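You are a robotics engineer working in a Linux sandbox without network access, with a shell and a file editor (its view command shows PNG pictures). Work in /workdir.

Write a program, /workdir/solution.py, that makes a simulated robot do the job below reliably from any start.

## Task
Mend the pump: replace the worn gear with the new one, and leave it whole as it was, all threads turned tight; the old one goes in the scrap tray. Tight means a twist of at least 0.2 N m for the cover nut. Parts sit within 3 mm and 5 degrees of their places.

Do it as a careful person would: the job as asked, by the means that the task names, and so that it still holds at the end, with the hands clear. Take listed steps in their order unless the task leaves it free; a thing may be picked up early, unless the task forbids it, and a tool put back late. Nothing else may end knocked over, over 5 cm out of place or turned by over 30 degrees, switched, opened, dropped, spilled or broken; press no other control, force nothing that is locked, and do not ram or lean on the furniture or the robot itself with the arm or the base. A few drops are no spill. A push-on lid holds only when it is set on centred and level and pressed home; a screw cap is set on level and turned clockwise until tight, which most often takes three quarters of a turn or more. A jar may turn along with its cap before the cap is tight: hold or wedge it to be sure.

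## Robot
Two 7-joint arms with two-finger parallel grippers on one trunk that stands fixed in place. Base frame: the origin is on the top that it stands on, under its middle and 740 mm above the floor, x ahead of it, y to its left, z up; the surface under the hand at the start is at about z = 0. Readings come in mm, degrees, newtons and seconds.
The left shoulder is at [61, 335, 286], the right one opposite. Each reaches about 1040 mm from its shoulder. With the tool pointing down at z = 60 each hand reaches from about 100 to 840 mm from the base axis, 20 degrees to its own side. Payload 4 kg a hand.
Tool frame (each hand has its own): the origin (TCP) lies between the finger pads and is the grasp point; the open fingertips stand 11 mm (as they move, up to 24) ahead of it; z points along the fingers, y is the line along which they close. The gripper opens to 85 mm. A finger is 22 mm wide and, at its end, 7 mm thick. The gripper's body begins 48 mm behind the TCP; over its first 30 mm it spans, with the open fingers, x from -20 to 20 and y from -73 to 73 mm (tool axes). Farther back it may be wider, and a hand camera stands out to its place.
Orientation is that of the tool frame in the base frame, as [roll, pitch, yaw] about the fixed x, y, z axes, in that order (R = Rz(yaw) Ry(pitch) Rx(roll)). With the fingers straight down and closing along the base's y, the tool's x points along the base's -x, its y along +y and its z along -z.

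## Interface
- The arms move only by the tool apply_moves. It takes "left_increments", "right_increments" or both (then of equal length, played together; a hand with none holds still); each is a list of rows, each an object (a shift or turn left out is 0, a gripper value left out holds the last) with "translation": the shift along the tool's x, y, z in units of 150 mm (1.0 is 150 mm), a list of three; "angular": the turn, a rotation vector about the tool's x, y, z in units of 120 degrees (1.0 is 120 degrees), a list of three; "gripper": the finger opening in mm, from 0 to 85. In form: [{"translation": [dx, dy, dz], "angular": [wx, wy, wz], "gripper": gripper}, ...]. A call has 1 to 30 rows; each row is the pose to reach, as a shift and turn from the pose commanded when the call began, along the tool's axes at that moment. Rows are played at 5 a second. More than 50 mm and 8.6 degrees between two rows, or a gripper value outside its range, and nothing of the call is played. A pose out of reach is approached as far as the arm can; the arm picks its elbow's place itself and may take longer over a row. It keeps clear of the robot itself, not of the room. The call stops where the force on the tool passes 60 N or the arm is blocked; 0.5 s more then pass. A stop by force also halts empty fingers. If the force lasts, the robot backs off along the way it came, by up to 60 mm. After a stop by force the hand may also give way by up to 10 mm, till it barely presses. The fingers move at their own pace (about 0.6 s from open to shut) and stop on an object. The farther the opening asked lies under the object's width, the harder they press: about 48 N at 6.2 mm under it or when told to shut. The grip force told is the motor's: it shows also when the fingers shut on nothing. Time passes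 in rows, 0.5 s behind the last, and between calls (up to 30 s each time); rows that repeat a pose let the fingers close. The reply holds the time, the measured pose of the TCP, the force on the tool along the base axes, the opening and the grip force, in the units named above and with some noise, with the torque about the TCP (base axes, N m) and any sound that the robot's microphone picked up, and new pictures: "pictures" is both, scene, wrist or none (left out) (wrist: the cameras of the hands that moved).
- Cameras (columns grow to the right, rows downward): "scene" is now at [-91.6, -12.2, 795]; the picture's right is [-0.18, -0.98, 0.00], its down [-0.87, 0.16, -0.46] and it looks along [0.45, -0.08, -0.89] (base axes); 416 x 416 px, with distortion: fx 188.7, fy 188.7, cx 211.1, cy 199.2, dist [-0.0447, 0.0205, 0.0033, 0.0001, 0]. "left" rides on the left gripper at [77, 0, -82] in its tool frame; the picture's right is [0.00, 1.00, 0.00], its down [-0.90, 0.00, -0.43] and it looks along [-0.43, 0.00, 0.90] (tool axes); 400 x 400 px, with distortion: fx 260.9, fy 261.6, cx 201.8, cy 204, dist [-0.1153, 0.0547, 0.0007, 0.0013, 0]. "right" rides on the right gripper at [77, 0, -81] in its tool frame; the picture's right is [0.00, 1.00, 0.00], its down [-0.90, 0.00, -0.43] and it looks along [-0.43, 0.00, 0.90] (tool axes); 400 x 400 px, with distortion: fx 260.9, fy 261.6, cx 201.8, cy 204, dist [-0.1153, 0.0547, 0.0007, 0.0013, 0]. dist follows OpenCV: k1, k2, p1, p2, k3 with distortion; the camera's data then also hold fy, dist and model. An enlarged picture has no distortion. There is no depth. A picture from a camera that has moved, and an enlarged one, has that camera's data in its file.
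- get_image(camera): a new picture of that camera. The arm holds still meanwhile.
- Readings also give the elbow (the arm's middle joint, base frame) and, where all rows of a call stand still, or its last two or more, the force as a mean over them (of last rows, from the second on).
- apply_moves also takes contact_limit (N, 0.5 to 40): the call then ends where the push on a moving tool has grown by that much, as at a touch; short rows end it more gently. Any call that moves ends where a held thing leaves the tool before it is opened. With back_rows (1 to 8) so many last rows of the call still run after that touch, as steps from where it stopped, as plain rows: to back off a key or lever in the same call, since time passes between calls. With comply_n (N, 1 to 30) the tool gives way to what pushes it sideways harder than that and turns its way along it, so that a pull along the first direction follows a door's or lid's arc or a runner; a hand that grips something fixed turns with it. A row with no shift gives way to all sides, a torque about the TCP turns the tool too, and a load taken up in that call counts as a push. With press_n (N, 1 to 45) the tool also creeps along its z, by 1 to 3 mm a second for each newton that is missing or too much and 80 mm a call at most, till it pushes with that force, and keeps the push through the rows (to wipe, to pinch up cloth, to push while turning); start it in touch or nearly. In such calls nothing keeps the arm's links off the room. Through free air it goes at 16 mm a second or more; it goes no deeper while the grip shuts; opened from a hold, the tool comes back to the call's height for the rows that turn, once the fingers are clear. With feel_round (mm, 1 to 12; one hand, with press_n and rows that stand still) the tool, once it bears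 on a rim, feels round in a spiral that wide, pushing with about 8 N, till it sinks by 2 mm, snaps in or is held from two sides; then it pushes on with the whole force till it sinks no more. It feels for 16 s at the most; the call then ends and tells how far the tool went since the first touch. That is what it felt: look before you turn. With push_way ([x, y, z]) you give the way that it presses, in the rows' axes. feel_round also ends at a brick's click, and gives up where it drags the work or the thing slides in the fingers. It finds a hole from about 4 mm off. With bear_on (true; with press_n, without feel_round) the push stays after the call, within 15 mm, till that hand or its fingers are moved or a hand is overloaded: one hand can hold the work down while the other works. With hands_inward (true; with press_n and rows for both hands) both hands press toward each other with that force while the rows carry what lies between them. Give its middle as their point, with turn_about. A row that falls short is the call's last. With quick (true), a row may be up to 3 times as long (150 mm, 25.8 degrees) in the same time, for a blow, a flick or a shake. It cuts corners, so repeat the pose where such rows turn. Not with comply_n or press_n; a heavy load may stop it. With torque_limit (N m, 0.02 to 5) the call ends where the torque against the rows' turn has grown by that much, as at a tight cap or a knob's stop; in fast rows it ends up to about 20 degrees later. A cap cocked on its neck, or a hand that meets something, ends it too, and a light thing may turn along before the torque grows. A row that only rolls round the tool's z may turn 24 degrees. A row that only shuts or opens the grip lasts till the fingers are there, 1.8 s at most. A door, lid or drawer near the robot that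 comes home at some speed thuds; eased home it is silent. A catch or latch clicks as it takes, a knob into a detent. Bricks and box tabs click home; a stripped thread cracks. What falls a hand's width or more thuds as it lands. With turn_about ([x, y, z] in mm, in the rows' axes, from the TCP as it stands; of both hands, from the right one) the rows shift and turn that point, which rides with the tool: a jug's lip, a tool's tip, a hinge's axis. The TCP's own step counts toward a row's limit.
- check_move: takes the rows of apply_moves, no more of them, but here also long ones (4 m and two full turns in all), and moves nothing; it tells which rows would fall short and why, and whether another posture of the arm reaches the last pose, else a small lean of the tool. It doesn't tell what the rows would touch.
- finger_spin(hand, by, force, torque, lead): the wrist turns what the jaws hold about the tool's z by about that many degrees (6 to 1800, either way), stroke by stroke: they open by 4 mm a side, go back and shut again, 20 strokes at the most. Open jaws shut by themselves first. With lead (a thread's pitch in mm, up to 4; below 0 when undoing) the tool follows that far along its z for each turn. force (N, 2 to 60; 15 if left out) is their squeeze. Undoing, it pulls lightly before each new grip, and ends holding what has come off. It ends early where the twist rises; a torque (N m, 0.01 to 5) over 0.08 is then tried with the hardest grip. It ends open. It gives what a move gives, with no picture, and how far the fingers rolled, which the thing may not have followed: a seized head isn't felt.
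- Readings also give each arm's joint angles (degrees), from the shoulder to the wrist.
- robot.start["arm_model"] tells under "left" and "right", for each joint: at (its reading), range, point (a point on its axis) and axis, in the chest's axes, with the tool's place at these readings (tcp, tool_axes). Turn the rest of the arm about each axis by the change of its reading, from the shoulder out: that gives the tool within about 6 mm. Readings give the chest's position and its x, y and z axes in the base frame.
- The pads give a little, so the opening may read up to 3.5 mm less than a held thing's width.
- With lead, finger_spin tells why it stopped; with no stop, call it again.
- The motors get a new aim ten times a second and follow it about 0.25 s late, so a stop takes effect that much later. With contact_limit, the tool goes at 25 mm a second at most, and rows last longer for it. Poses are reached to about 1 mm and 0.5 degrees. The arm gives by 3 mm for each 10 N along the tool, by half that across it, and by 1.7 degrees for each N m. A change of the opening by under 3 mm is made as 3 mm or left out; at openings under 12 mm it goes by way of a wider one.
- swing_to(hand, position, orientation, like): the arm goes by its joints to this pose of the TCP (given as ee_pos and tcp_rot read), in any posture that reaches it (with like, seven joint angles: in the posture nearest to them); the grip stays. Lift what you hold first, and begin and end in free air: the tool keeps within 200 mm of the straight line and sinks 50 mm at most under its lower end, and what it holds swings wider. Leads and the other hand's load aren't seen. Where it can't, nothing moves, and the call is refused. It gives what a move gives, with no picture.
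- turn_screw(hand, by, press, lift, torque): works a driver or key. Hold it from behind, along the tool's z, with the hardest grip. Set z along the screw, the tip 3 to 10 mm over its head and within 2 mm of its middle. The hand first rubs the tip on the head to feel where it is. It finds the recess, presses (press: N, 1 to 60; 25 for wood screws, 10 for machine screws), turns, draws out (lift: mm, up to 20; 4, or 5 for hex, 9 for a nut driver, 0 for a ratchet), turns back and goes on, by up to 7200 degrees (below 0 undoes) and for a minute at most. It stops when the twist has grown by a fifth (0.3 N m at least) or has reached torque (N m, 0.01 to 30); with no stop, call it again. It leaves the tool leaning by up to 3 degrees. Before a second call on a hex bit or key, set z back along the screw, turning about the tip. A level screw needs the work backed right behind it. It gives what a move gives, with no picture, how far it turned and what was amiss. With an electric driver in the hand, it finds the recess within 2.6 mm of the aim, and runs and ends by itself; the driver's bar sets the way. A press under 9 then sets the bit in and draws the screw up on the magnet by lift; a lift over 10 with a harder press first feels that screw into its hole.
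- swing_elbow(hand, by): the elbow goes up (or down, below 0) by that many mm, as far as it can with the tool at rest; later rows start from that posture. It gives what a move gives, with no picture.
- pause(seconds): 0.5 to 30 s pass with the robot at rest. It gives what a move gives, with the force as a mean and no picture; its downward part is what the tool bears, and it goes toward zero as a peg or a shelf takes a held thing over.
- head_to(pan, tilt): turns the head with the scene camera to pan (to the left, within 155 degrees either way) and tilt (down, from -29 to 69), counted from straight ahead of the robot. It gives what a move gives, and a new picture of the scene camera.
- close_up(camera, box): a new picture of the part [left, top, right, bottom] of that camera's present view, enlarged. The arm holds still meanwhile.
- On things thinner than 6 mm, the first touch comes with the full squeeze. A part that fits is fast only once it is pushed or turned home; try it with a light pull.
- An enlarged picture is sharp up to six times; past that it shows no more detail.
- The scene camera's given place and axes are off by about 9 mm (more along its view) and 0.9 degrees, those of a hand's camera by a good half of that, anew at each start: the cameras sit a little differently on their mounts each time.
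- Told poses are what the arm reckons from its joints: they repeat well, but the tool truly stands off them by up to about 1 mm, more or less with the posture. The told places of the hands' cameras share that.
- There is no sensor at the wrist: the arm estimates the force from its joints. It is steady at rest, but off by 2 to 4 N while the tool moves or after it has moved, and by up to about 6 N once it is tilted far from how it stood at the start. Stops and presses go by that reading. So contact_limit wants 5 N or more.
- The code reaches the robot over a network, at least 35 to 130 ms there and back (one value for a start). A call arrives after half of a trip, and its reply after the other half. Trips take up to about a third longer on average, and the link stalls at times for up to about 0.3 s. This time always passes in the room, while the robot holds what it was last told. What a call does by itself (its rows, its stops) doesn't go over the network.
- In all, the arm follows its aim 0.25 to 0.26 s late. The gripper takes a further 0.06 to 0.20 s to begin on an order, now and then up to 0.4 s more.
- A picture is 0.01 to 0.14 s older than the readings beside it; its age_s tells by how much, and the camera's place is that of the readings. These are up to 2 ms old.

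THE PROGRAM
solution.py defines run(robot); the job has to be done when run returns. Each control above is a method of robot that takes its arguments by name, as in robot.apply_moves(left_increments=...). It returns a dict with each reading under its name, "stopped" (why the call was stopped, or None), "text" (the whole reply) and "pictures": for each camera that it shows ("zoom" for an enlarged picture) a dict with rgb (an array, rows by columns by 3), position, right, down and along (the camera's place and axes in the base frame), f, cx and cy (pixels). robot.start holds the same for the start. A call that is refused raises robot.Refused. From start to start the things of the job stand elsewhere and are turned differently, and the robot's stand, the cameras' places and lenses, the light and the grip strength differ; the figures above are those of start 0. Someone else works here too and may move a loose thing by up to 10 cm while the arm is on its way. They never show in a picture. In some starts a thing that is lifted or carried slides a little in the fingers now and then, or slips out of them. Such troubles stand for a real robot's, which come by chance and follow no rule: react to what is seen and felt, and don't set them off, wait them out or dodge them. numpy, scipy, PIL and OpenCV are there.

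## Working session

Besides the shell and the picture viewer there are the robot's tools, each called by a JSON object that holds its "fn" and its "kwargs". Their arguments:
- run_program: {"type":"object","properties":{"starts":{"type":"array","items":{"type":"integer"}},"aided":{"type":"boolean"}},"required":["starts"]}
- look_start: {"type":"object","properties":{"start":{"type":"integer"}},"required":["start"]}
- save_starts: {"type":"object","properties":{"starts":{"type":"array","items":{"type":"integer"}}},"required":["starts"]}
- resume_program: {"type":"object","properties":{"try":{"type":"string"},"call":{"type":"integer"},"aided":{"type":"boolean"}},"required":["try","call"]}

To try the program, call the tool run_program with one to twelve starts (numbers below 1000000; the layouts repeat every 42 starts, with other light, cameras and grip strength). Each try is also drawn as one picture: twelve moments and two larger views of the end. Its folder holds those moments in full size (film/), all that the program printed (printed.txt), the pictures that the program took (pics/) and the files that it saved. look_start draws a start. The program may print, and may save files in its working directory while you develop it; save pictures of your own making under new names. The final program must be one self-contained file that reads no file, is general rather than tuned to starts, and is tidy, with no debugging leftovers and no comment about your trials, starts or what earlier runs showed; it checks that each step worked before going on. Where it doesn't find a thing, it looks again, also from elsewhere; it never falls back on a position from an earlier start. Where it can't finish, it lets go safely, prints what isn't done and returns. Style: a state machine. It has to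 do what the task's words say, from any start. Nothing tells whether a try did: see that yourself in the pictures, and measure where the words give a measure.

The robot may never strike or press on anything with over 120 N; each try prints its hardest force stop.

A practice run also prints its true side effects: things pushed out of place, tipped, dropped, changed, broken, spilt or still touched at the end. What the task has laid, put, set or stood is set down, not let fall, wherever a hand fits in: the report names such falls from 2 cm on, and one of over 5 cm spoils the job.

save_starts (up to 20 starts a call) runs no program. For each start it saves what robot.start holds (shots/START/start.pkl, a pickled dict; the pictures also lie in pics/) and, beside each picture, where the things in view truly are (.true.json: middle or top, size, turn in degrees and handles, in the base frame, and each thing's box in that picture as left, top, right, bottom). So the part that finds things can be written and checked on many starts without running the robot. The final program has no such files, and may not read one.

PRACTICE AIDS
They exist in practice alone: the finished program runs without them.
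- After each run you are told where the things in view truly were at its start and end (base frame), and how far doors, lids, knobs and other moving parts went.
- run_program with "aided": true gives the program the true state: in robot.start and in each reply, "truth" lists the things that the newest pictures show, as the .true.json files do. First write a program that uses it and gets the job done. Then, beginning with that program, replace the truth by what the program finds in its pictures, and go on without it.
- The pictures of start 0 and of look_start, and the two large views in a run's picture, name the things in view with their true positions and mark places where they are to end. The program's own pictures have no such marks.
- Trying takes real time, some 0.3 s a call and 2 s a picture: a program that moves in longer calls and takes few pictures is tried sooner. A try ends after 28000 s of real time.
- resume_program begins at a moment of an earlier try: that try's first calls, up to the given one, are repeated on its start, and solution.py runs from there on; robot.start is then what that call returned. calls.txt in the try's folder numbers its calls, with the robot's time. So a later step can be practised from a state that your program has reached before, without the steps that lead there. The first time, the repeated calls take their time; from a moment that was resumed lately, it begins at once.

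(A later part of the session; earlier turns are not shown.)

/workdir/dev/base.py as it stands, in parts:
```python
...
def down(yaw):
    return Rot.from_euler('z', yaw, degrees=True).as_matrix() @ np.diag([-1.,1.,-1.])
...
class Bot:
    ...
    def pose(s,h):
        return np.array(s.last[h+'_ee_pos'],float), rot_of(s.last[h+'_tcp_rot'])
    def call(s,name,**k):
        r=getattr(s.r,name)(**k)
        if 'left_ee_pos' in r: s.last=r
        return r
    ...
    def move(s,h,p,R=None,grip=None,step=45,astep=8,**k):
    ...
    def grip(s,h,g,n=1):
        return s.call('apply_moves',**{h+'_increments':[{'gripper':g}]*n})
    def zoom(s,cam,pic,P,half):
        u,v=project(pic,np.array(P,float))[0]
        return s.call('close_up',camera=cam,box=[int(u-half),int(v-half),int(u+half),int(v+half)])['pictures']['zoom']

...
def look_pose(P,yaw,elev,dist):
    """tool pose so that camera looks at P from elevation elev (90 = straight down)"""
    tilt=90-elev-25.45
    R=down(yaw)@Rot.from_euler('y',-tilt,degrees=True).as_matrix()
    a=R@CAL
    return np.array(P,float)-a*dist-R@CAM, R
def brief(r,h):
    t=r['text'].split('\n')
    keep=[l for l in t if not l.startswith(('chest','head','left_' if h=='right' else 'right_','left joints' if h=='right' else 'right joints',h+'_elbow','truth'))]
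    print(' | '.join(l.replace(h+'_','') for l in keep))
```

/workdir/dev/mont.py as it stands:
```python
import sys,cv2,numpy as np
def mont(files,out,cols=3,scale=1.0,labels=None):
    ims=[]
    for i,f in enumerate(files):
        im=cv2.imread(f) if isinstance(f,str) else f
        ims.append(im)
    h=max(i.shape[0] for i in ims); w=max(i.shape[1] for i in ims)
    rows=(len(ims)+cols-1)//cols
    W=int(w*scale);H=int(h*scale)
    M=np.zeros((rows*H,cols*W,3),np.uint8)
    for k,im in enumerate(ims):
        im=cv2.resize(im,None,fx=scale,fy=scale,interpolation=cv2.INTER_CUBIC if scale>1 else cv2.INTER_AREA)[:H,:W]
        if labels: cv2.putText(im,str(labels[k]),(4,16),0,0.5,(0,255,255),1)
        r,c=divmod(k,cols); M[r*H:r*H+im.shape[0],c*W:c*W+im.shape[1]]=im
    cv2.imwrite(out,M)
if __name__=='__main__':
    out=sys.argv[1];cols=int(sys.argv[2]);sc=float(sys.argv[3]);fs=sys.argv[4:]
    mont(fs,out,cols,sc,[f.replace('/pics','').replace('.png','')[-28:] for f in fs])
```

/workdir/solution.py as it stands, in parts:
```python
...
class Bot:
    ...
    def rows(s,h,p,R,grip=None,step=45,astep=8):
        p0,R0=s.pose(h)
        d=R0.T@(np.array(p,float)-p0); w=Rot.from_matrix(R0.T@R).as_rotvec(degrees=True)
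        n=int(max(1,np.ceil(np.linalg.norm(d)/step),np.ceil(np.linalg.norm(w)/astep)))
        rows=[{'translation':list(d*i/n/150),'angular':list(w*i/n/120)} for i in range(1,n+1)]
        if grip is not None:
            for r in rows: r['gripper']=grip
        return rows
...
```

{"fn": "resume_program", "kwargs": {"try": "007_start0", "call": 19, "aided": true}}

```text
start 0: the program ran to its end; ended at 214 s after 8 calls; force stops 0; side effects: gp nut1 is still touched; picture: runs/008_start0/film.png
truly, at the start (base frame, mm): new gear middle [189.0, 233.0, 22.0], turned 177.0 degrees; pump cover middle [213.0, 90.0, 62.0], turned -90.0 degrees; cover nut middle [213.0, 136.0, 73.0], turned -90.0 degrees; cover nut middle [213.0, 44.0, 73.0], turned -90.0 degrees; scrap tray top [203.0, -250.0, 4.0], turned -90.0 degrees; leaflet middle [600.0, -36.0, 133.0], turned -96.0 degrees; gear holder middle [178.0, 420.0, 9.0], turned -90.0 degrees; scrap tray middle [203.0, -250.0, 15.0], turned -90.0 degrees
truly, at the end (base frame, mm): new gear middle [189.0, 233.0, 22.0], turned 177.0 degrees; pump cover middle [213.0, 90.0, 62.0], turned -90.0 degrees; cover nut middle [213.0, 136.0, 73.0], turned -90.0 degrees; cover nut middle [214.0, 44.0, 109.0], turned -72.0 degrees; scrap tray top [203.0, -250.0, 4.0], turned -90.0 degrees; gear holder middle [178.0, 420.0, 9.0], turned -90.0 degrees; scrap tray middle [203.0, -250.0, 15.0], turned -90.0 degrees; long roller middle [-27.0, -170.0, 23.0], turned -98.0 degrees; leaflet middle [600.0, -36.0, 133.0], turned -96.0 degrees
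clock: 178.2 | ee_pos: [212.5, 43.4, 104.5] | tcp_rot: [-180.0, -0.2, -70.5] | contact_force: [-0.7, -0.4, 0.7] | mean force: [-0.65, -0.47, 0.75] | ft_torque: [-0.11, -0.15, 0.06] | finger_gap: 41.0 | finger_force: 0.1 | joint angles: [25.4, 52.3, -71.6, 109.8, 56.8, 63.9, 168.6] | fingers rolled: -720.0 | strokes: 5
clock: 212.6 | ee_pos: [212.9, 43.3, 110.1] | tcp_rot: [179.9, 0.3, -71.0] | contact_force: [-0.2, -0.8, 1.0] | ft_torque: [0.14, -0.12, 0.04] | finger_gap: 26.9 | finger_force: 47.6 | joint angles: [24.6, 51.8, -72.4, 109.7, 56.1, 64.1, 168.8] | fingers rolled: -360.0 | strokes: 3 | stopped: it has come off its thread and is still held
[{'name': 'cover nut', 'centre': [213.0, 136.0, 73.0], 'size': [27.0, 27.0, 27.0], 'yaw': -90.0, 'tilt': 0, 'foot_top_z': [60.0, 87.0]}, {'name': 'cover nut', 'centre': [213.0, 44.0, 84.0], 'size': [27.0, 27.0, 27.0], 'yaw': -72.0, 'tilt': 0, 'foot_top_z': [70.0, 98.0]}]
clock: 213.5 | ee_pos: [213.5, 44.1, 136.0] | tcp_rot: [179.9, 0.3, -70.9] | contact_force: [-0.8, -0.3, 0.8] | ft_torque: [0.12, -0.11, -0.09] | finger_gap: 26.9 | finger_force: 47.9 | joint angles: [23.4, 49.8, -75.0, 107.8, 53.1, 66.9, 171.1] | right joints allow a turn about the tool's z of: [360.0, -20.0]
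[{'name': 'cover nut', 'centre': [213.0, 136.0, 73.0], 'size': [27.0, 27.0, 27.0], 'yaw': -90.0, 'tilt': 0, 'foot_top_z': [60.0, 87.0]}, {'name': 'cover nut', 'centre': [214.0, 44.0, 110.0], 'size': [27.0, 27.0, 27.0], 'yaw': -71.0, 'tilt': 0, 'foot_top_z': [96.0, 123.0]}]
```

```bash
cd /workdir; cat runs/008_start0/calls.txt | tail -9; python3 dev/mont.py dev/m.png 2 1.0 $(ls runs/008_start0/pics/*zoom.png | tail -2)
```

```text
19 109.5 s close_up
20 110.6 s pause
21 178.2 s finger_spin
22 212.6 s finger_spin
23 212.6 s get_image
24 212.7 s close_up
25 213.5 s apply_moves
26 213.5 s get_image
27 213.6 s close_up
```

View /workdir/dev/m.png

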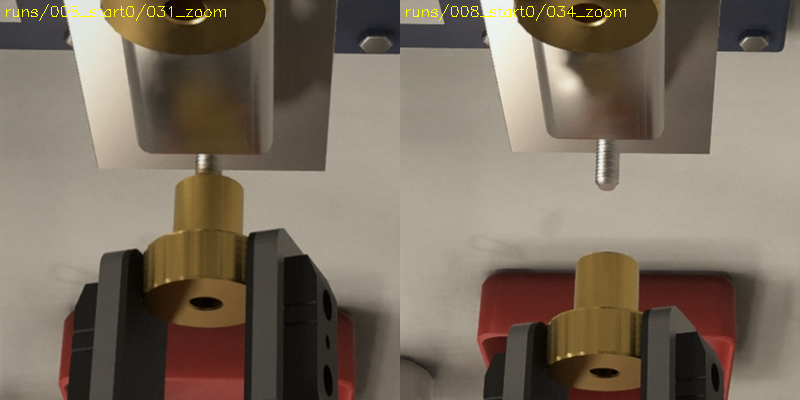

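```bash
cd /workdir; cat dev/base.py > solution.py; cat >> solution.py <<'E'
def tr(b,n): print([(t['name'],t.get('centre'),t['yaw'],t.get('tilt'),t['size']) for t in b.last.get('truth') if n in t['name']])
def run(robot):
    b=Bot(robot)
    h='right'
    b.call('pause',seconds=0.5)
    b.move('left',[330,400,300],down(-90))
    b.move(h,[213,44,160],down(180))
    b.move(h,[330,-60,160],down(180)); brief(b.last,h)
    b.move(h,[330,-60,50],down(180))
    b.move(h,[330,-60,30],down(180),contact_limit=6); brief(b.last,h)
    b.grip(h,45); tr(b,'nut')
    b.move(h,[330,-60,160],down(180))
    b.move(h,[213,136,160],down(-90))
    b.move(h,[213,136,99],down(-90)); brief(b.last,h)
    for i in range(6):
        r=b.call('finger_spin',hand=h,by=-1800,force=40,torque=1.0,lead=-1.0); brief(r,h)
        if r[h+'_finger_gap']<30: break
    p,R=b.pose(h)
    b.move(h,[213,136,160],R)
    b.move(h,[340,10,160],down(180)); brief(b.last,h)
    b.move(h,[340,10,50],down(180))
    b.move(h,[340,10,30],down(180),contact_limit=6); brief(b.last,h)
    b.grip(h,45); tr(b,'nut')
    b.move(h,[340,10,160],down(180))
    b.move(h,[213,90,160],down(-90),grip=50)
    b.move(h,[213,90,120],down(-90),grip=50)
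    pic=b.pic(h); b.zoom(h,pic,[213,136,65],50)
    b.move(h,[213,90,84],down(-90),grip=50); brief(b.last,h)
    b.grip(h,0); brief(b.last,h)
    pic=b.pic(h)
    b.move(h,[213,90,130],down(-90),step=8); brief(b.last,h); tr(b,'')
    pic=b.pic(h)
    b.move(h,[330,150,130],down(-90))
    b.move(h,[330,150,50],down(-90))
    b.move(h,[330,150,25],down(-90),contact_limit=6); brief(b.last,h)
    b.grip(h,50)
    b.move(h,[330,150,160],down(-90))
    p,R=look_pose([213,90,51],-90,90,200); b.move(h,p,R)
    pic=b.pic(h); b.zoom(h,pic,[213,90,51],55); tr(b,'')
    p,R=look_pose([213,90,51],-90,60,200); b.move(h,p,R)
    pic=b.pic(h); b.zoom(h,pic,[213,90,51],55)
E
```

```text
(no output)
```

{"fn": "resume_program", "kwargs": {"try": "008_start0", "call": 25, "aided": true}}

```text
start 0: the program ran to its end; ended at 242 s after 37 calls; force stops 0; side effects: none; picture: runs/009_start0/film.png
truly, at the start (base frame, mm): new gear middle [189.0, 233.0, 22.0], turned 177.0 degrees; pump cover middle [213.0, 90.0, 62.0], turned -90.0 degrees; cover nut middle [213.0, 136.0, 73.0], turned -90.0 degrees; cover nut middle [213.0, 44.0, 73.0], turned -90.0 degrees; scrap tray top [203.0, -250.0, 4.0], turned -90.0 degrees; leaflet middle [600.0, -36.0, 133.0], turned -96.0 degrees; gear holder middle [178.0, 420.0, 9.0], turned -90.0 degrees; scrap tray middle [203.0, -250.0, 15.0], turned -90.0 degrees
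truly, at the end (base frame, mm): new gear middle [189.0, 233.0, 22.0], turned 177.0 degrees; pump cover middle [213.0, 90.0, 62.0], turned -90.0 degrees; cover nut middle [213.0, 136.0, 73.0], turned -90.0 degrees; cover nut middle [242.0, -118.0, 11.0], turned 79.0 degrees; scrap tray top [203.0, -250.0, 4.0], turned -90.0 degrees; scrap tray middle [203.0, -250.0, 15.0], turned -90.0 degrees; gear holder middle [178.0, 420.0, 9.0], turned -90.0 degrees; long roller middle [-27.0, -170.0, 23.0], turned -98.0 degrees; leaflet middle [600.0, -36.0, 133.0], turned -96.0 degrees
ol's z of: [360.0, 0.0]
clock: 235.4 | ee_pos: [206.4, 40.9, 142.2] | tcp_rot: [-178.7, -0.1, -41.2] | contact_force: [-0.1, -1.2, 0.2] | mean force: [0.11, -1.15, 0.28] | ft_torque: [0.33, -0.02, -0.01] | finger_gap: 0.0 | finger_force: 38.0 | joint angles: [31.1, 88.2, -119.3, 109.6, 79.0, 117.0, 175.3] | right joints allow a turn about the tool's z of: [360.0, 0.0]
clock: 236.2 | ee_pos: [206.4, 40.9, 142.2] | tcp_rot: [-178.7, -0.1, -41.2] | contact_force: [-0.1, -1.3, 0.2] | ft_torque: [0.33, -0.02, 0.0] | finger_gap: 0.0 | finger_force: 37.9 | joint angles: [31.1, 88.2, -119.3, 109.6, 79.0, 117.0, 175.3] | right hand out of reach, approached as far as the arm can: row 1 (row 1: joint 6, 7 at its end (1 is at the shoulder); short by 4.0 mm and 7.0 degrees) | right joints allow a turn about the tool's z of: [360.0, 0.0]
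[('new gear', [189.0, 233.0, 22.0], 177.0, 0, [36.0, 35.0, 43.0]), ('pump cover', [213.0, 90.0, 62.0], -90.0, 0, [116.0, 52.0, 22.0]), ('cover nut', [213.0, 136.0, 73.0], -90.0, 0, [27.0, 27.0, 27.0]), ('cover nut', [242.0, -118.0, 11.0], 79.0, 71, [27.0, 27.0, 27.0]), ('scrap tray', None, -90.0, None, [120.0, 100.0]), ('scrap tray', [203.0, -250.0, 15.0], -90.0, 0, [130.0, 110.0, 30.0]), ('gear holder', [178.0, 420.0, 9.0], -90.0, 0, [60.0, 60.0, 17.0]), ('long roller', [-27.0, -170.0, 23.0], -98.0, 0, [26.0, 25.0, 45.0]), ('leaflet', [600.0, -36.0, 133.0], -96.0, 0, [420.0, 193.0, 265.0])]
clock: 238.5 | ee_pos: [203.6, 40.6, 141.0] | tcp_rot: [-178.4, -0.5, -40.2] | contact_force: [-0.7, -1.5, 0.5] | ft_torque: [0.24, 0.03, 0.02] | finger_gap: 0.0 | finger_force: 38.2 | joint angles: [31.6, 88.1, -119.0, 110.0, 79.0, 117.0, 175.6] | right hand out of reach, approached as far as the arm can: row 1 (row 1: joint 6, 7 at its end (1 is at the shoulder); short by 12.0 mm and 7.0 degrees) | right joints allow a turn about the tool's z of: [360.0, 0.0]
[('new gear', [189.0, 233.0, 22.0], 177.0, 0, [36.0, 35.0, 43.0]), ('pump cover', [213.0, 90.0, 62.0], -90.0, 0, [116.0, 52.0, 22.0]), ('cover nut', [213.0, 136.0, 73.0], -90.0, 0, [27.0, 27.0, 27.0]), ('cover nut', [242.0, -118.0, 11.0], 79.0, 71, [27.0, 27.0, 27.0]), ('scrap tray', None, -90.0, None, [120.0, 100.0]), ('scrap tray', [203.0, -250.0, 15.0], -90.0, 0, [130.0, 110.0, 30.0]), ('gear holder', [178.0, 420.0, 9.0], -90.0, 0, [60.0, 60.0, 17.0]), ('long roller', [-27.0, -170.0, 23.0], -98.0, 0, [26.0, 25.0, 45.0]), ('leaflet', [600.0, -36.0, 133.0], -96.0, 0, [420.0, 193.0, 265.0])]
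```

```bash
cd /workdir; python3 dev/mont.py dev/m.png 3 1.3 $(ls runs/009_start0/pics/*.png | tail -8 | grep -v XX | tail -6)
```

```text
(no output)
```

View /workdir/dev/m.png

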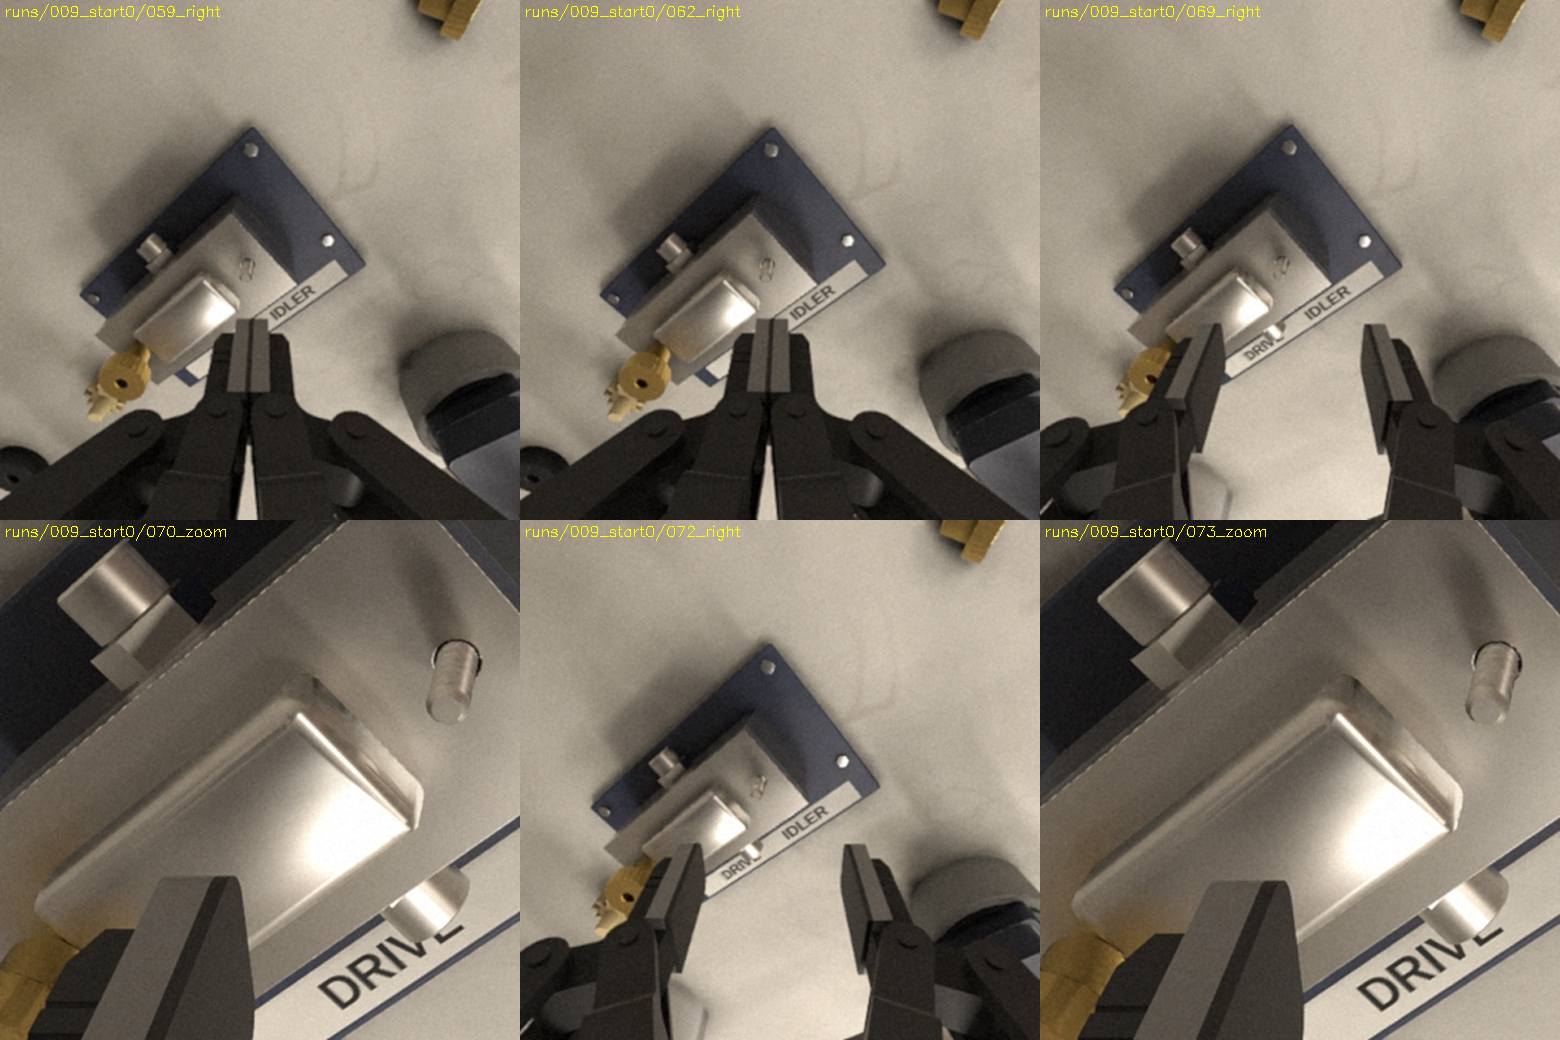

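```bash
cd /workdir; cat > dev/kin.py <<'E'
import numpy as np
from scipy.spatial.transform import Rotation as Rot

FLIP = np.diag([1.0, -1.0, -1.0])
UP = np.array([0.0, 0.0, 1.0])

def rotvec(v):
    v = np.radians(np.asarray(v, float)); a = np.linalg.norm(v)
    if a < 1e-12: return np.eye(3)
    k = v / a; K = np.array([[0, -k[2], k[1]], [k[2], 0, -k[0]], [-k[1], k[0], 0]])
    return np.eye(3) + np.sin(a) * K + (1 - np.cos(a)) * K @ K
def as_rotvec(R): return Rot.from_matrix(R).as_rotvec(degrees=True)
def rot_z(a): return rotvec([0, 0, a])
def wrap(a, period=360.0): return (a + period / 2) % period - period / 2
def tool_axes(heading, pitch=0.0):
    """Fingers down, camera toward heading; pitch>0 swings the fingers toward the camera's side (camera rises)."""
    return rot_z(heading) @ FLIP @ rotvec([0, pitch, 0])
def split(R):
    z = R[:, 2]; ax = np.cross(-UP, z); s = np.linalg.norm(ax)
    lean = ax / s * np.degrees(np.arctan2(s, -z[2])) if s > 1e-9 else np.zeros(3)
    x = rotvec(-lean) @ R[:, 0]
    return lean, np.degrees(np.arctan2(x[1], x[0]))

class Chain:
    def __init__(s, m, chest):
        s.at = np.array(m['at']); s.range = np.array(m['range'])
        s.point = np.array(m['point']) + chest; s.axis = np.array(m['axis']); s.axis /= np.linalg.norm(s.axis, axis=1)[:, None]
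        s.tcp = np.array(m['tcp']) + chest; s.R = Rot.from_matrix(np.array(m['tool_axes']).T).as_matrix()
    def fk(s, q):
        R = np.eye(3); t = np.zeros(3); P = []; A = []
        for i in range(7):
            P.append(R @ s.point[i] + t); A.append(R @ s.axis[i])
            Q = rotvec(s.axis[i] * (q[i] - s.at[i]))
            t = t + R @ (s.point[i] - Q @ s.point[i]); R = R @ Q
        return R @ s.tcp + t, R @ s.R, np.array(P), np.array(A)
    def ik(s, p, R, q, iters=30, pull=0.0):
        q = np.array(q, float)
        for _ in range(iters):
            p0, R0, P, A = s.fk(q)
            e = np.r_[(p - p0) / 300, np.radians(as_rotvec(R @ R0.T))]
            J = np.vstack([np.cross(A, p0 - P).T / 300, A.T])
            Ji = J.T @ np.linalg.inv(J @ J.T + 1e-4 * np.eye(6))
            d = np.degrees(Ji @ e)
            if pull:
                g = np.zeros(7); g[2] = -q[2]
                d += pull * (g - Ji @ J @ g)
            q += d * min(1, 20 / max(np.abs(d).max(), 1e-9))
            if np.abs(d).max() < 0.02: break
        p0, R0, _, _ = s.fk(q)
        return q, np.linalg.norm(p - p0) + 5 * np.linalg.norm(as_rotvec(R @ R0.T))
E
cat > dev/t1.py <<'E'
import pickle,sys
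sys.path.insert(0,'dev')
from kin import *
np.set_printoptions(precision=1,suppress=True,linewidth=150)
d=pickle.load(open('shots/0/start.pkl','rb'))
C={h:Chain(d['arm_model'][h],np.array(d['chest position'])) for h in ('left','right')}
for h,q,p in [('right',[69.7,29.3,3.1,111.8,-2.5,39.0,24.9],[213.1,43.7,98.7]),('right',[31.1,88.2,-119.3,109.6,79.0,117.0,175.3],[206.4,40.9,142.2]),('left',[115.1,31.8,118.1,143.9,-30.5,62.2,-154.6],[183.9,232.7,159.3])]:
    a,R,P,A=C[h].fk(q); print(a-p,Rot.from_matrix(R).as_euler('xyz',degrees=True),split(R))
for h in C:
    p,R,P,A=C[h].fk(np.array([0,0,0,0,0,0,0.])); print(h,p,'\n',P,'\n',A,R)
print(tool_axes(0,20))
E
python3 dev/t1.py
```

```text
[ 0.2 -0.4 -0.2] [-179.9    0.    89.9] (array([-0. ,  0.1,  0. ]), np.float64(89.94227451476422))
[ 0.4 -0.1  0. ] [-178.6   -0.1  -41.2] (array([ 1., -1.,  0.]), np.float64(-41.23958777788668))
[ 0.4 -0.   0.3] [179.8  -5.6 179.8] (array([ 0.2,  5.6, -0. ]), np.float64(179.80785800052817))
left [  59.8  328.7 1330.4] 
 [[  60.   329.9  157.5]
 [  60.   335.3  285.8]
 [  60.   341.7  496.2]
 [  60.   335.2  706.6]
 [  59.9  329.   914.9]
 [  59.9  328.7 1020.9]
 [  59.9  328.6 1188.4]] 
 [[ 0.  0. -1.]
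 [ 0.  1.  0.]
 [-0. -0.  1.]
 [ 0.  1.  0.]
 [-0.  0.  1.]
 [ 0.  1. -0.]
 [-0.  0.  1.]] [[-1. -0. -0.]
 [ 0. -1.  0.]
 [-0.  0.  1.]]
right [  60.  -328.9 1330.5] 
 [[  60.  -330.1  157.5]
 [  60.  -335.5  285.8]
 [  60.  -341.9  496.2]
 [  60.  -335.5  706.6]
 [  60.  -329.1  915.1]
 [  60.  -328.9 1021. ]
 [  60.  -328.8 1188.4]] 
 [[ 0.  0.  1.]
 [ 0.  1.  0.]
 [-0. -0. -1.]
 [ 0.  1. -0.]
 [ 0. -0. -1.]
 [-0.  1.  0.]
 [-0.  0. -1.]] [[-1.  0.  0.]
 [-0. -1. -0.]
 [ 0. -0.  1.]]
[[ 0.9  0.   0.3]
 [ 0.  -1.   0. ]
 [ 0.3  0.  -0.9]]
```

```bash
cd /workdir; cat > dev/mot.py <<'E'
import cv2, time, pickle
def project(pic, P):
    P=np.atleast_2d(P)-pic['position']
    x=P@pic['right']/(P@pic['along']); y=P@pic['down']/(P@pic['along'])
    d=pic.get('dist')
    if d is not None and len(d):
        k1,k2,p1,p2,k3=d; r2=x*x+y*y; g=1+k1*r2+k2*r2*r2+k3*r2**3
        x,y=x*g+2*p1*x*y+p2*(r2+2*x*x), y*g+p1*(r2+2*y*y)+2*p2*x*y
    return np.stack([pic['f']*x+pic['cx'], pic.get('fy',pic['f'])*y+pic['cy']],-1)
CAM=np.array([77,0,-82.]); CAL=np.array([-0.43,0,0.903])
def look_pose(P,heading,pitch,dist):
    R=tool_axes(heading,pitch)
    return np.array(P,float)-R@CAL*dist-R@CAM, R
class Rig:
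    def __init__(s, robot):
        s.r=robot; s.last=robot.start; s.log=[]
        if 'left_ee_pos' not in s.last: s.call('pause',seconds=0.5)
    def call(s,name,**k):
        r=getattr(s.r,name)(**k)
        if 'left_ee_pos' in r: s.last=r
        if 'truth' in r: s.truth=r['truth']
        return r
    def tr(s,n): print('   T',[(t['name'],t.get('centre'),t['yaw'],t.get('tilt')) for t in s.truth if n in t['name']])
    def save(s): pickle.dump(s.log,open('log.pkl','wb'))
class Arm:
    def __init__(s,rig,h): s.rig=rig; s.h=h; s.sign=1 if h=='right' else -1; s.base=np.array([60,-330*s.sign,0.])
    def get(s,k): return s.rig.last[s.h+'_'+k]
    def pose(s): return np.array(s.get('ee_pos'),float), Rot.from_euler('xyz',s.get('tcp_rot'),degrees=True).as_matrix()
    def az(s,p): return np.degrees(np.arctan2(*(np.array(p)-s.base)[1::-1]))
    def play(s,poses,grips=None,**k):
        p0,R0=s.pose(); rows=[]
        for i,(p,R) in enumerate(poses):
            row={'translation':(R0.T@(p-p0)/150).tolist(),'angular':(as_rotvec(R0.T@R)/120).tolist()}
            if grips is not None and grips[i] is not None: row['gripper']=grips[i]
            rows.append(row)
        r=s.rig.call('apply_moves',**{s.h+'_increments':rows},**k)
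        if r['stopped'] or 'out of reach' in r['text']: s.brief('!!')
        return r
    def move(s,p,R=None,grip=None,step=45,**k):
        p=np.array(p,float); p0,R0=s.pose()
        if R is None: R=R0
        l0,h0=split(R0); l1,h1=split(R)
        j=s.sign*s.get('joint angles')[6]-wrap(s.az(p)-s.az(p0))
        dh=wrap(j+h1-h0)-j
        n=int(max(1,np.ceil(np.linalg.norm(p-p0)/step),np.ceil(np.hypot(dh,np.linalg.norm(l1-l0))/8)))
        poses=[(p0+(p-p0)*t, rotvec(l0+(l1-l0)*t)@rot_z(h0+dh*t)@FLIP) for t in np.arange(1,n+1)/n]
        for i in range(0,n,30):
            r=s.play(poses[i:i+30],[grip]*30,**k)
        return r
    def settle(s,p,R=None,n=3):
        for _ in range(n):
            s.move(p,R); e=s.pose()[0]-p
            print('   settle',e.round(2))
            if np.linalg.norm(e)<0.25: break
    def grip(s,g): return s.rig.call('apply_moves',**{s.h+'_increments':[{'gripper':g}]})
    def pic(s,tag=''):
        s.view=s.rig.call('get_image',camera=s.h)['pictures'][s.h]; s.rig.log.append((tag,s.view,s.pose(),s.get('finger_gap'),s.rig.truth if hasattr(s.rig,'truth') else None)); return s.view
    def zoom(s,P,half,tag=''):
        u,v=project(s.view,np.array(P,float))[0]
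        z=s.rig.call('close_up',camera=s.h,box=[int(u-half),int(v-half),int(u+half),int(v+half)])['pictures']['zoom']
        s.rig.log.append((tag,z,s.pose(),s.get('finger_gap'),s.rig.truth if hasattr(s.rig,'truth') else None)); return z
    def brief(s,tag=''):
        r=s.rig.last; p,R=s.pose(); l,hd=split(R)
        ex=[l for l in r['text'].split('\n') if not l.startswith(('chest','head','left_','right_','left joints','right joints','truth','clock'))]
        print(tag,'t%.0f'%r['clock'],p,'hd%.1f'%hd,l[:2].round(1),'F',r.get(s.h+'_mean force',s.get('contact_force')),'T',s.get('ft_torque')[2],'gap',s.get('finger_gap'),s.get('finger_force'),'j',np.round(s.get('joint angles')).astype(int),*ex)
E
cat dev/kin.py dev/mot.py > solution.py; cat >> solution.py <<'E'
def undo(a,xy):
    az=a.az([*xy,0]); z=99.
    a.move([*xy,150],tool_axes(az-140),grip=40)
    a.move([*xy,z],tool_axes(az-140)); a.settle(np.array([*xy,z]),tool_axes(az-140))
    for k in range(12):
        a.grip(0)
        n=12; 
        a.play([(np.array([*xy,z+0.8*i/n]),tool_axes(az-140+23.5*i)) for i in range(1,n+1)]); z+=0.8
        a.brief('turned')
        if k>=5:
            a.move([*xy,z+4]); a.brief('pull')
            if a.pose()[0][2]>z+3: return z
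            a.move([*xy,z])
        a.grip(38)
        a.play([(np.array([*xy,z]),tool_axes(az-140+23.5*i)) for i in range(n-1,-1,-1)])
def run(robot):
    b=Rig(robot); a=Arm(b,'right'); L=Arm(b,'left')
    for xy,park in [((213,44),(330,-60)),((213,136),(340,10))]:
        a.move([*xy,200],tool_axes(60))
        z=undo(a,xy); b.tr('nut')
        a.move([*xy,z+30])
        a.move([*park,130],tool_axes(60))
        a.move([*park,45],tool_axes(60))
        a.move([*park,30],tool_axes(60),contact_limit=6); a.brief('down')
        a.grip(45); b.tr('nut')
        a.move([*park,160])
    R=tool_axes(90)
    a.move([213,90,160],R,grip=50)
    a.move([213,90,120],R,grip=50)
    a.pic(); a.zoom([213,136,65],50)
    a.move([213,90,84],R); a.settle(np.array([213,90,84]),R); a.brief()
    a.grip(0); a.brief('cover')
    a.pic()
    a.move([213,90,130],R,step=8); a.brief(); b.tr('cover')
    a.pic()
    a.move([330,150,130],R)
    a.move([330,150,40],R)
    a.move([330,150,25],R,contact_limit=6); a.brief()
    a.grip(50)
    a.move([330,150,160],R)
    a.move(*look_pose([213,90,51],90,25.4,200))
    a.pic(); a.zoom([213,90,51],55); b.tr('')
    a.move(*look_pose([213,90,51],90,-10,200))
    a.pic(); a.zoom([213,90,51],55)
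    b.save()
E
```

```text
(no output)
```

{"fn": "run_program", "kwargs": {"starts": [0], "aided": true}}

```text
start 0: the program crashed; ended at 19 s after 10 calls; force stops 0; side effects: none; picture: runs/010_start0/film.png
truly, at the start (base frame, mm): new gear middle [189.0, 233.0, 22.0], turned 177.0 degrees; pump cover middle [213.0, 90.0, 62.0], turned -90.0 degrees; cover nut middle [213.0, 136.0, 73.0], turned -90.0 degrees; cover nut middle [213.0, 44.0, 73.0], turned -90.0 degrees; scrap tray top [203.0, -250.0, 4.0], turned -90.0 degrees; leaflet middle [600.0, -36.0, 133.0], turned -96.0 degrees; gear holder middle [178.0, 420.0, 9.0], turned -90.0 degrees; scrap tray middle [203.0, -250.0, 15.0], turned -90.0 degrees
truly, at the end (base frame, mm): new gear middle [189.0, 233.0, 22.0], turned 177.0 degrees; pump cover middle [213.0, 90.0, 62.0], turned -90.0 degrees; cover nut middle [213.0, 136.0, 73.0], turned -90.0 degrees; cover nut middle [213.0, 44.0, 74.0], turned -172.0 degrees; scrap tray top [203.0, -250.0, 4.0], turned -90.0 degrees; scrap tray middle [203.0, -250.0, 15.0], turned -90.0 degrees; long roller middle [-27.0, -170.0, 23.0], turned -98.0 degrees; gear holder middle [178.0, 420.0, 9.0], turned -90.0 degrees; leaflet middle [600.0, -36.0, 133.0], turned -96.0 degrees
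   settle [0.3 0.2 0.7]
   settle [-0.1  0.1 -0.4]
   settle [-0.5  0.1  0.4]
turned t17 [212.5  43.7 100.1] hd-149.9 [ 0.2 -0.1] F [-4.8, -2.5, 2.6] T -0.06 gap 25.0 48.4 j [ 26  51 -70 110  56  62  90]
Traceback (most recent call last):
  File "solution.py", line 135, in run
    z=undo(a,xy); b.tr('nut')
  File "solution.py", line 130, in undo
    a.play([(np.array([*xy,z]),tool_axes(az-140+23.5*i)) for i in range(n-1,-1,-1)])
    ~~~~~~^^^^^^^^^^^^^^^^^^^^^^^^^^^^^^^^^^^^^^^^^^^^^^^^^^^^^^^^^^^^^^^^^^^^^^^^^^
  File "solution.py", line 86, in play
    r=s.rig.call('apply_moves',**{s.h+'_increments':rows},**k)
  File "solution.py", line 69, in call
    r=getattr(s.r,name)(**k)
Refused: row 1 steps farther than a row can; nothing moved
```

```bash
cd /workdir; head -c 5000 runs/010_start0/printed.txt; python3 dev/mont.py dev/m.png 3 1.3 $(ls runs/010_start0/pics/*.png | tail -8 | awk 'NR!=1 && NR!=7')
```

```text
   settle [0.3 0.2 0.7]
   settle [-0.1  0.1 -0.4]
   settle [-0.5  0.1  0.4]
turned t17 [212.5  43.7 100.1] hd-149.9 [ 0.2 -0.1] F [-4.8, -2.5, 2.6] T -0.06 gap 25.0 48.4 j [ 26  51 -70 110  56  62  90]
Traceback (most recent call last):
  File "solution.py", line 135, in run
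    z=undo(a,xy); b.tr('nut')
  File "solution.py", line 130, in undo
    a.play([(np.array([*xy,z]),tool_axes(az-140+23.5*i)) for i in range(n-1,-1,-1)])
    ~~~~~~^^^^^^^^^^^^^^^^^^^^^^^^^^^^^^^^^^^^^^^^^^^^^^^^^^^^^^^^^^^^^^^^^^^^^^^^^^
  File "solution.py", line 86, in play
    r=s.rig.call('apply_moves',**{s.h+'_increments':rows},**k)
  File "solution.py", line 69, in call
    r=getattr(s.r,name)(**k)
Refused: row 1 steps farther than a row can; nothing moved
```

View /workdir/dev/m.png

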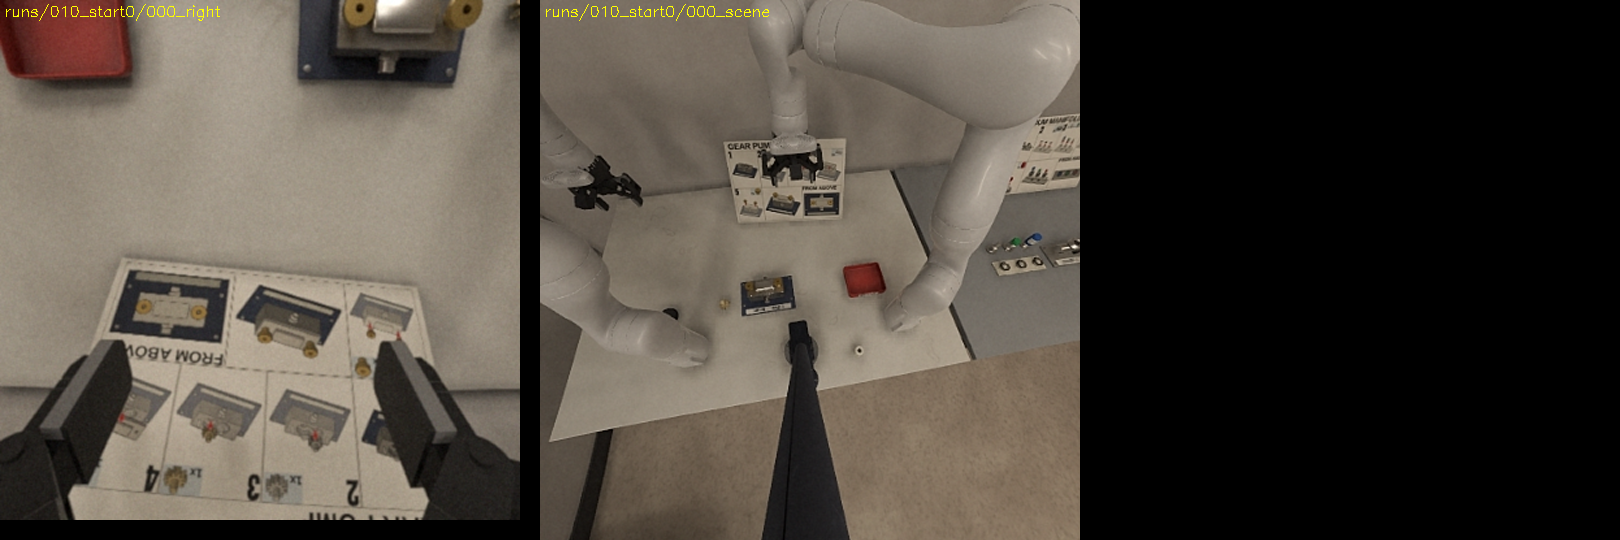

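```bash
cd /workdir; sed -i 's/23\.5/22.5/g; s/az-140/az-135/g; s/z+=0.8/z+=0.75/; s/z+0.8\*i/z+0.75*i/' solution.py
```

```text
(no output)
```

{"fn": "run_program", "kwargs": {"starts": [0], "aided": true}}

```text
start 0: the program crashed; ended at 78 s after 33 calls; force stops 0; side effects: gp nut1 is still touched; picture: runs/011_start0/film.png
truly, at the start (base frame, mm): new gear middle [189.0, 233.0, 22.0], turned 177.0 degrees; pump cover middle [213.0, 90.0, 62.0], turned -90.0 degrees; cover nut middle [213.0, 136.0, 73.0], turned -90.0 degrees; cover nut middle [213.0, 44.0, 73.0], turned -90.0 degrees; scrap tray top [203.0, -250.0, 4.0], turned -90.0 degrees; leaflet middle [600.0, -36.0, 133.0], turned -96.0 degrees; gear holder middle [178.0, 420.0, 9.0], turned -90.0 degrees; scrap tray middle [203.0, -250.0, 15.0], turned -90.0 degrees
truly, at the end (base frame, mm): new gear middle [189.0, 233.0, 22.0], turned 177.0 degrees; pump cover middle [213.0, 90.0, 62.0], turned -90.0 degrees; cover nut middle [213.0, 136.0, 73.0], turned -90.0 degrees; cover nut middle [213.0, 44.0, 77.0], turned 45.0 degrees; gear holder middle [178.0, 420.0, 9.0], turned -90.0 degrees; leaflet middle [600.0, -36.0, 133.0], turned -96.0 degrees
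   settle [-0.3 -0.1 -0.2]
   settle [-0.2  0.1  0.1]
turned t15 [212.7  43.9  99.9] hd-157.3 [0. 0.] F [-6.2, -3.8, 0.6] T 0.01 gap 25.0 47.5 j [ 24  57 -77 110  61  68  78]
turned t26 [212.3  43.6 100.6] hd-156.8 [-0.1 -0. ] F [-6.7, -4.8, 0.5] T 0.07 gap 25.0 47.7 j [ 25  54 -73 110  58  65  81]
turned t37 [212.   43.3 101.1] hd-157.3 [ 0.2 -0.4] F [-5.6, -4.8, 1.3] T 0.04 gap 25.0 48.3 j [ 26  51 -70 110  57  62  82]
turned t48 [212.3  43.4 102.3] hd-157.3 [ 0.2 -0.5] F [-7.2, -3.8, 2.5] T 0.18 gap 25.0 47.9 j [ 25  54 -74 110  60  66  79]
turned t59 [212.6  43.7 102.5] hd-157.3 [ 0.1 -0.2] F [-8.5, -4.5, 3.2] T -0.06 gap 25.0 48.0 j [ 26  50 -68 110  55  61  84]
turned t70 [212.3  43.7 103.8] hd-157.3 [-0.1 -0. ] F [-11.2, -5.4, 3.1] T 0.11 gap 25.0 47.9 j [ 26  50 -69 110  55  62  84]
pull t70 [212.3  43.7 103.8] hd-157.1 [-0.1 -0. ] F [-10.9, -3.4, -3.9] T 0.08 gap 25.0 48.5 j [ 26  50 -69 110  55  62  84]
Traceback (most recent call last):
  File "solution.py", line 135, in run
    z=undo(a,xy); b.tr('nut')
  File "solution.py", line 123, in undo
    a.play([(np.array([*xy,z+0.75*i/n]),tool_axes(az-135+22.5*i)) for i in range(1,n+1)]); z+=0.75
    ~~~~~~^^^^^^^^^^^^^^^^^^^^^^^^^^^^^^^^^^^^^^^^^^^^^^^^^^^^^^^^^^^^^^^^^^^^^^^^^^^^^^^
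  File "solution.py", line 86, in play
    r=s.rig.call('apply_moves',**{s.h+'_increments':rows},**k)
  File "solution.py", line 69, in call
    r=getattr(s.r,name)(**k)
Refused: row 1 steps farther than a row can; nothing moved
```

```bash
cd /workdir; cut -c1-200 runs/011_start0/printed.txt | head -42; ls runs/011_start0 runs/011_start0/pics/*.png
```

```text
   settle [-0.3 -0.1 -0.2]
   settle [-0.2  0.1  0.1]
turned t15 [212.7  43.9  99.9] hd-157.3 [0. 0.] F [-6.2, -3.8, 0.6] T 0.01 gap 25.0 47.5 j [ 24  57 -77 110  61  68  78]
turned t26 [212.3  43.6 100.6] hd-156.8 [-0.1 -0. ] F [-6.7, -4.8, 0.5] T 0.07 gap 25.0 47.7 j [ 25  54 -73 110  58  65  81]
turned t37 [212.   43.3 101.1] hd-157.3 [ 0.2 -0.4] F [-5.6, -4.8, 1.3] T 0.04 gap 25.0 48.3 j [ 26  51 -70 110  57  62  82]
turned t48 [212.3  43.4 102.3] hd-157.3 [ 0.2 -0.5] F [-7.2, -3.8, 2.5] T 0.18 gap 25.0 47.9 j [ 25  54 -74 110  60  66  79]
turned t59 [212.6  43.7 102.5] hd-157.3 [ 0.1 -0.2] F [-8.5, -4.5, 3.2] T -0.06 gap 25.0 48.0 j [ 26  50 -68 110  55  61  84]
turned t70 [212.3  43.7 103.8] hd-157.3 [-0.1 -0. ] F [-11.2, -5.4, 3.1] T 0.11 gap 25.0 47.9 j [ 26  50 -69 110  55  62  84]
pull t70 [212.3  43.7 103.8] hd-157.1 [-0.1 -0. ] F [-10.9, -3.4, -3.9] T 0.08 gap 25.0 48.5 j [ 26  50 -69 110  55  62  84]
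Traceback (most recent call last):
  File "solution.py", line 135, in run
    z=undo(a,xy); b.tr('nut')
  File "solution.py", line 123, in undo
    a.play([(np.array([*xy,z+0.75*i/n]),tool_axes(az-135+22.5*i)) for i in range(1,n+1)]); z+=0.75
    ~~~~~~^^^^^^^^^^^^^^^^^^^^^^^^^^^^^^^^^^^^^^^^^^^^^^^^^^^^^^^^^^^^^^^^^^^^^^^^^^^^^^^
  File "solution.py", line 86, in play
    r=s.rig.call('apply_moves',**{s.h+'_increments':rows},**k)
  File "solution.py", line 69, in call
    r=getattr(s.r,name)(**k)
Refused: row 1 steps farther than a row can; nothing moved
runs/011_start0/pics/000_left.png
runs/011_start0/pics/000_right.png
runs/011_start0/pics/000_scene.png

runs/011_start0:
calls.txt
film
film.png
pics
printed.txt
solution.py
```

```bash
cd /workdir; python3 - <<'E'
s=open('dev/mot.py').read()
s=s.replace("p0,R0=s.pose(); rows=[]","p0,R0=s.aim; rows=[]")
s=s.replace("""        if r['stopped'] or 'out of reach' in r['text']: s.brief('!!')
""","""        s.aim=poses[-1]
        if r['stopped'] or 'out of reach' in r['text']: s.brief('!!'); s.aim=s.pose()
""")
s=s.replace("step=45,**k):\n        p=np.array(p,float); p0,R0=s.pose()","step=45,free=True,**k):\n        if free: s.aim=s.pose()\n        p=np.array(p,float); p0,R0=s.aim")
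s=s.replace("s.base=np.array([60,-330*s.sign,0.])","s.base=np.array([60,-330*s.sign,0.]); s.aim=s.pose()")
s=s.replace("            print('   settle',e.round(2))\n            if np.linalg.norm(e)<0.25: break","            if np.linalg.norm(e)<0.25: break\n        print('   settle',_,e.round(2))")
s+='''    def roll(s,by,rise=0,**k):
        p,R=s.aim; n=int(np.ceil(abs(by)/23.5))
        return s.play([(p-R[:,2]*rise*i/n,R@rot_z(-by*i/n)) for i in range(1,n+1)],**k)
    def shift(s,d,n=1,**k):
        p,R=s.aim
        return s.play([(p+np.array(d)*i/n,R) for i in range(1,n+1)],**k)
'''
open('dev/mot.py','w').write(s)
E
cat dev/kin.py dev/mot.py > solution.py; cat >> solution.py <<'E'
def undo(a,xy):
    az=a.az([*xy,0]); z=99.
    a.move([*xy,150],tool_axes(az-150),grip=40)
    a.move([*xy,z],tool_axes(az-150)); a.settle(np.array([*xy,z]),tool_axes(az-150))
    for k in range(12):
        a.grip(0)
        t0=a.rig.last['clock']
        a.roll(300,0.833)
        a.brief('turned %.1f'%(a.rig.last['clock']-t0))
        if k>=5:
            z=a.pose()[0][2]
            a.shift([0,0,4]); a.brief('pull')
            if a.pose()[0][2]>z+2.5: return z
            a.shift([0,0,-4])
        a.grip(40)
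        t0=a.rig.last['clock']
        a.roll(-300,quick=(k==2))
        if k in(1,2): a.brief('back %.1f'%(a.rig.last['clock']-t0))
def run(robot):
    b=Rig(robot); b.truth=robot.start['truth']
    cov=[t for t in b.truth if t['name']=='pump cover'][0]; c=np.array(cov['centre'][:2]); yaw=cov['yaw']
    u=rot_z(yaw)[:2,0]; v=rot_z(yaw)[:2,1]
    h='right' if np.linalg.norm(c-[60,-330])>330 else 'left'
    a=Arm(b,h); o=Arm(b,'left' if h=='right' else 'right')
    for m in (a,o): m.move([*m.pose()[0][:2],380])
    o.move([350,-420*o.sign,380] if yaw<-45 else [300,250,380])
    side=1 if yaw<-45 else -1
    hd=yaw+180 if (h=='right' and yaw<-45) else yaw
    a.move([*c,380],tool_axes(hd))
    a.move(*look_pose([*c,70],hd,0,200)); a.pic('pump'); a.zoom([*c,70],110,'pump')
    for k in (1,-1):
        xy=c+46*k*u; park=c+95*k*u+side*v*100
        a.move([*xy,160],tool_axes(hd))
        z=undo(a,xy); b.tr('nut')
        a.move([*xy,z+30])
        a.move([*xy,z+30],tool_axes(hd)); a.pic('held nut'); a.zoom(a.pose()[0]-[0,0,22],70,'held nut')
        a.move([*park,130],tool_axes(hd))
        a.move([*park,45])
        a.move([*park,30],contact_limit=6)
        a.grip(45); b.tr('nut')
        a.move([*park,160])
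    R=tool_axes(hd)
    a.move([*c,160],R,grip=50)
    a.move([*c,120],R,grip=50)
    a.pic('cover'); a.zoom([*c,65],130,'cover')
    a.move([*c,84],R); a.settle(np.array([*c,84]),R); a.brief()
    a.grip(0); a.brief('cover')
    a.pic('held cover0')
    a.move([*c,130],R,step=8); a.brief(); b.tr('cover')
    a.pic('held cover')
    park=c+side*v*110
    a.move([*park,130],R)
    a.move([*park,40],R)
    a.move([*park,25],R,contact_limit=6); a.brief()
    a.grip(50)
    a.move([*park,160],R)
    a.move(*look_pose([*c,51],hd,25.4,200))
    a.pic('open'); a.zoom([*c,51],55,'open'); b.tr('')
    a.move(*look_pose([*c,51],hd,0,170))
    a.pic('open2'); a.zoom([*c,51],65,'open2')
    b.save()
E
```

```text
(no output)
```

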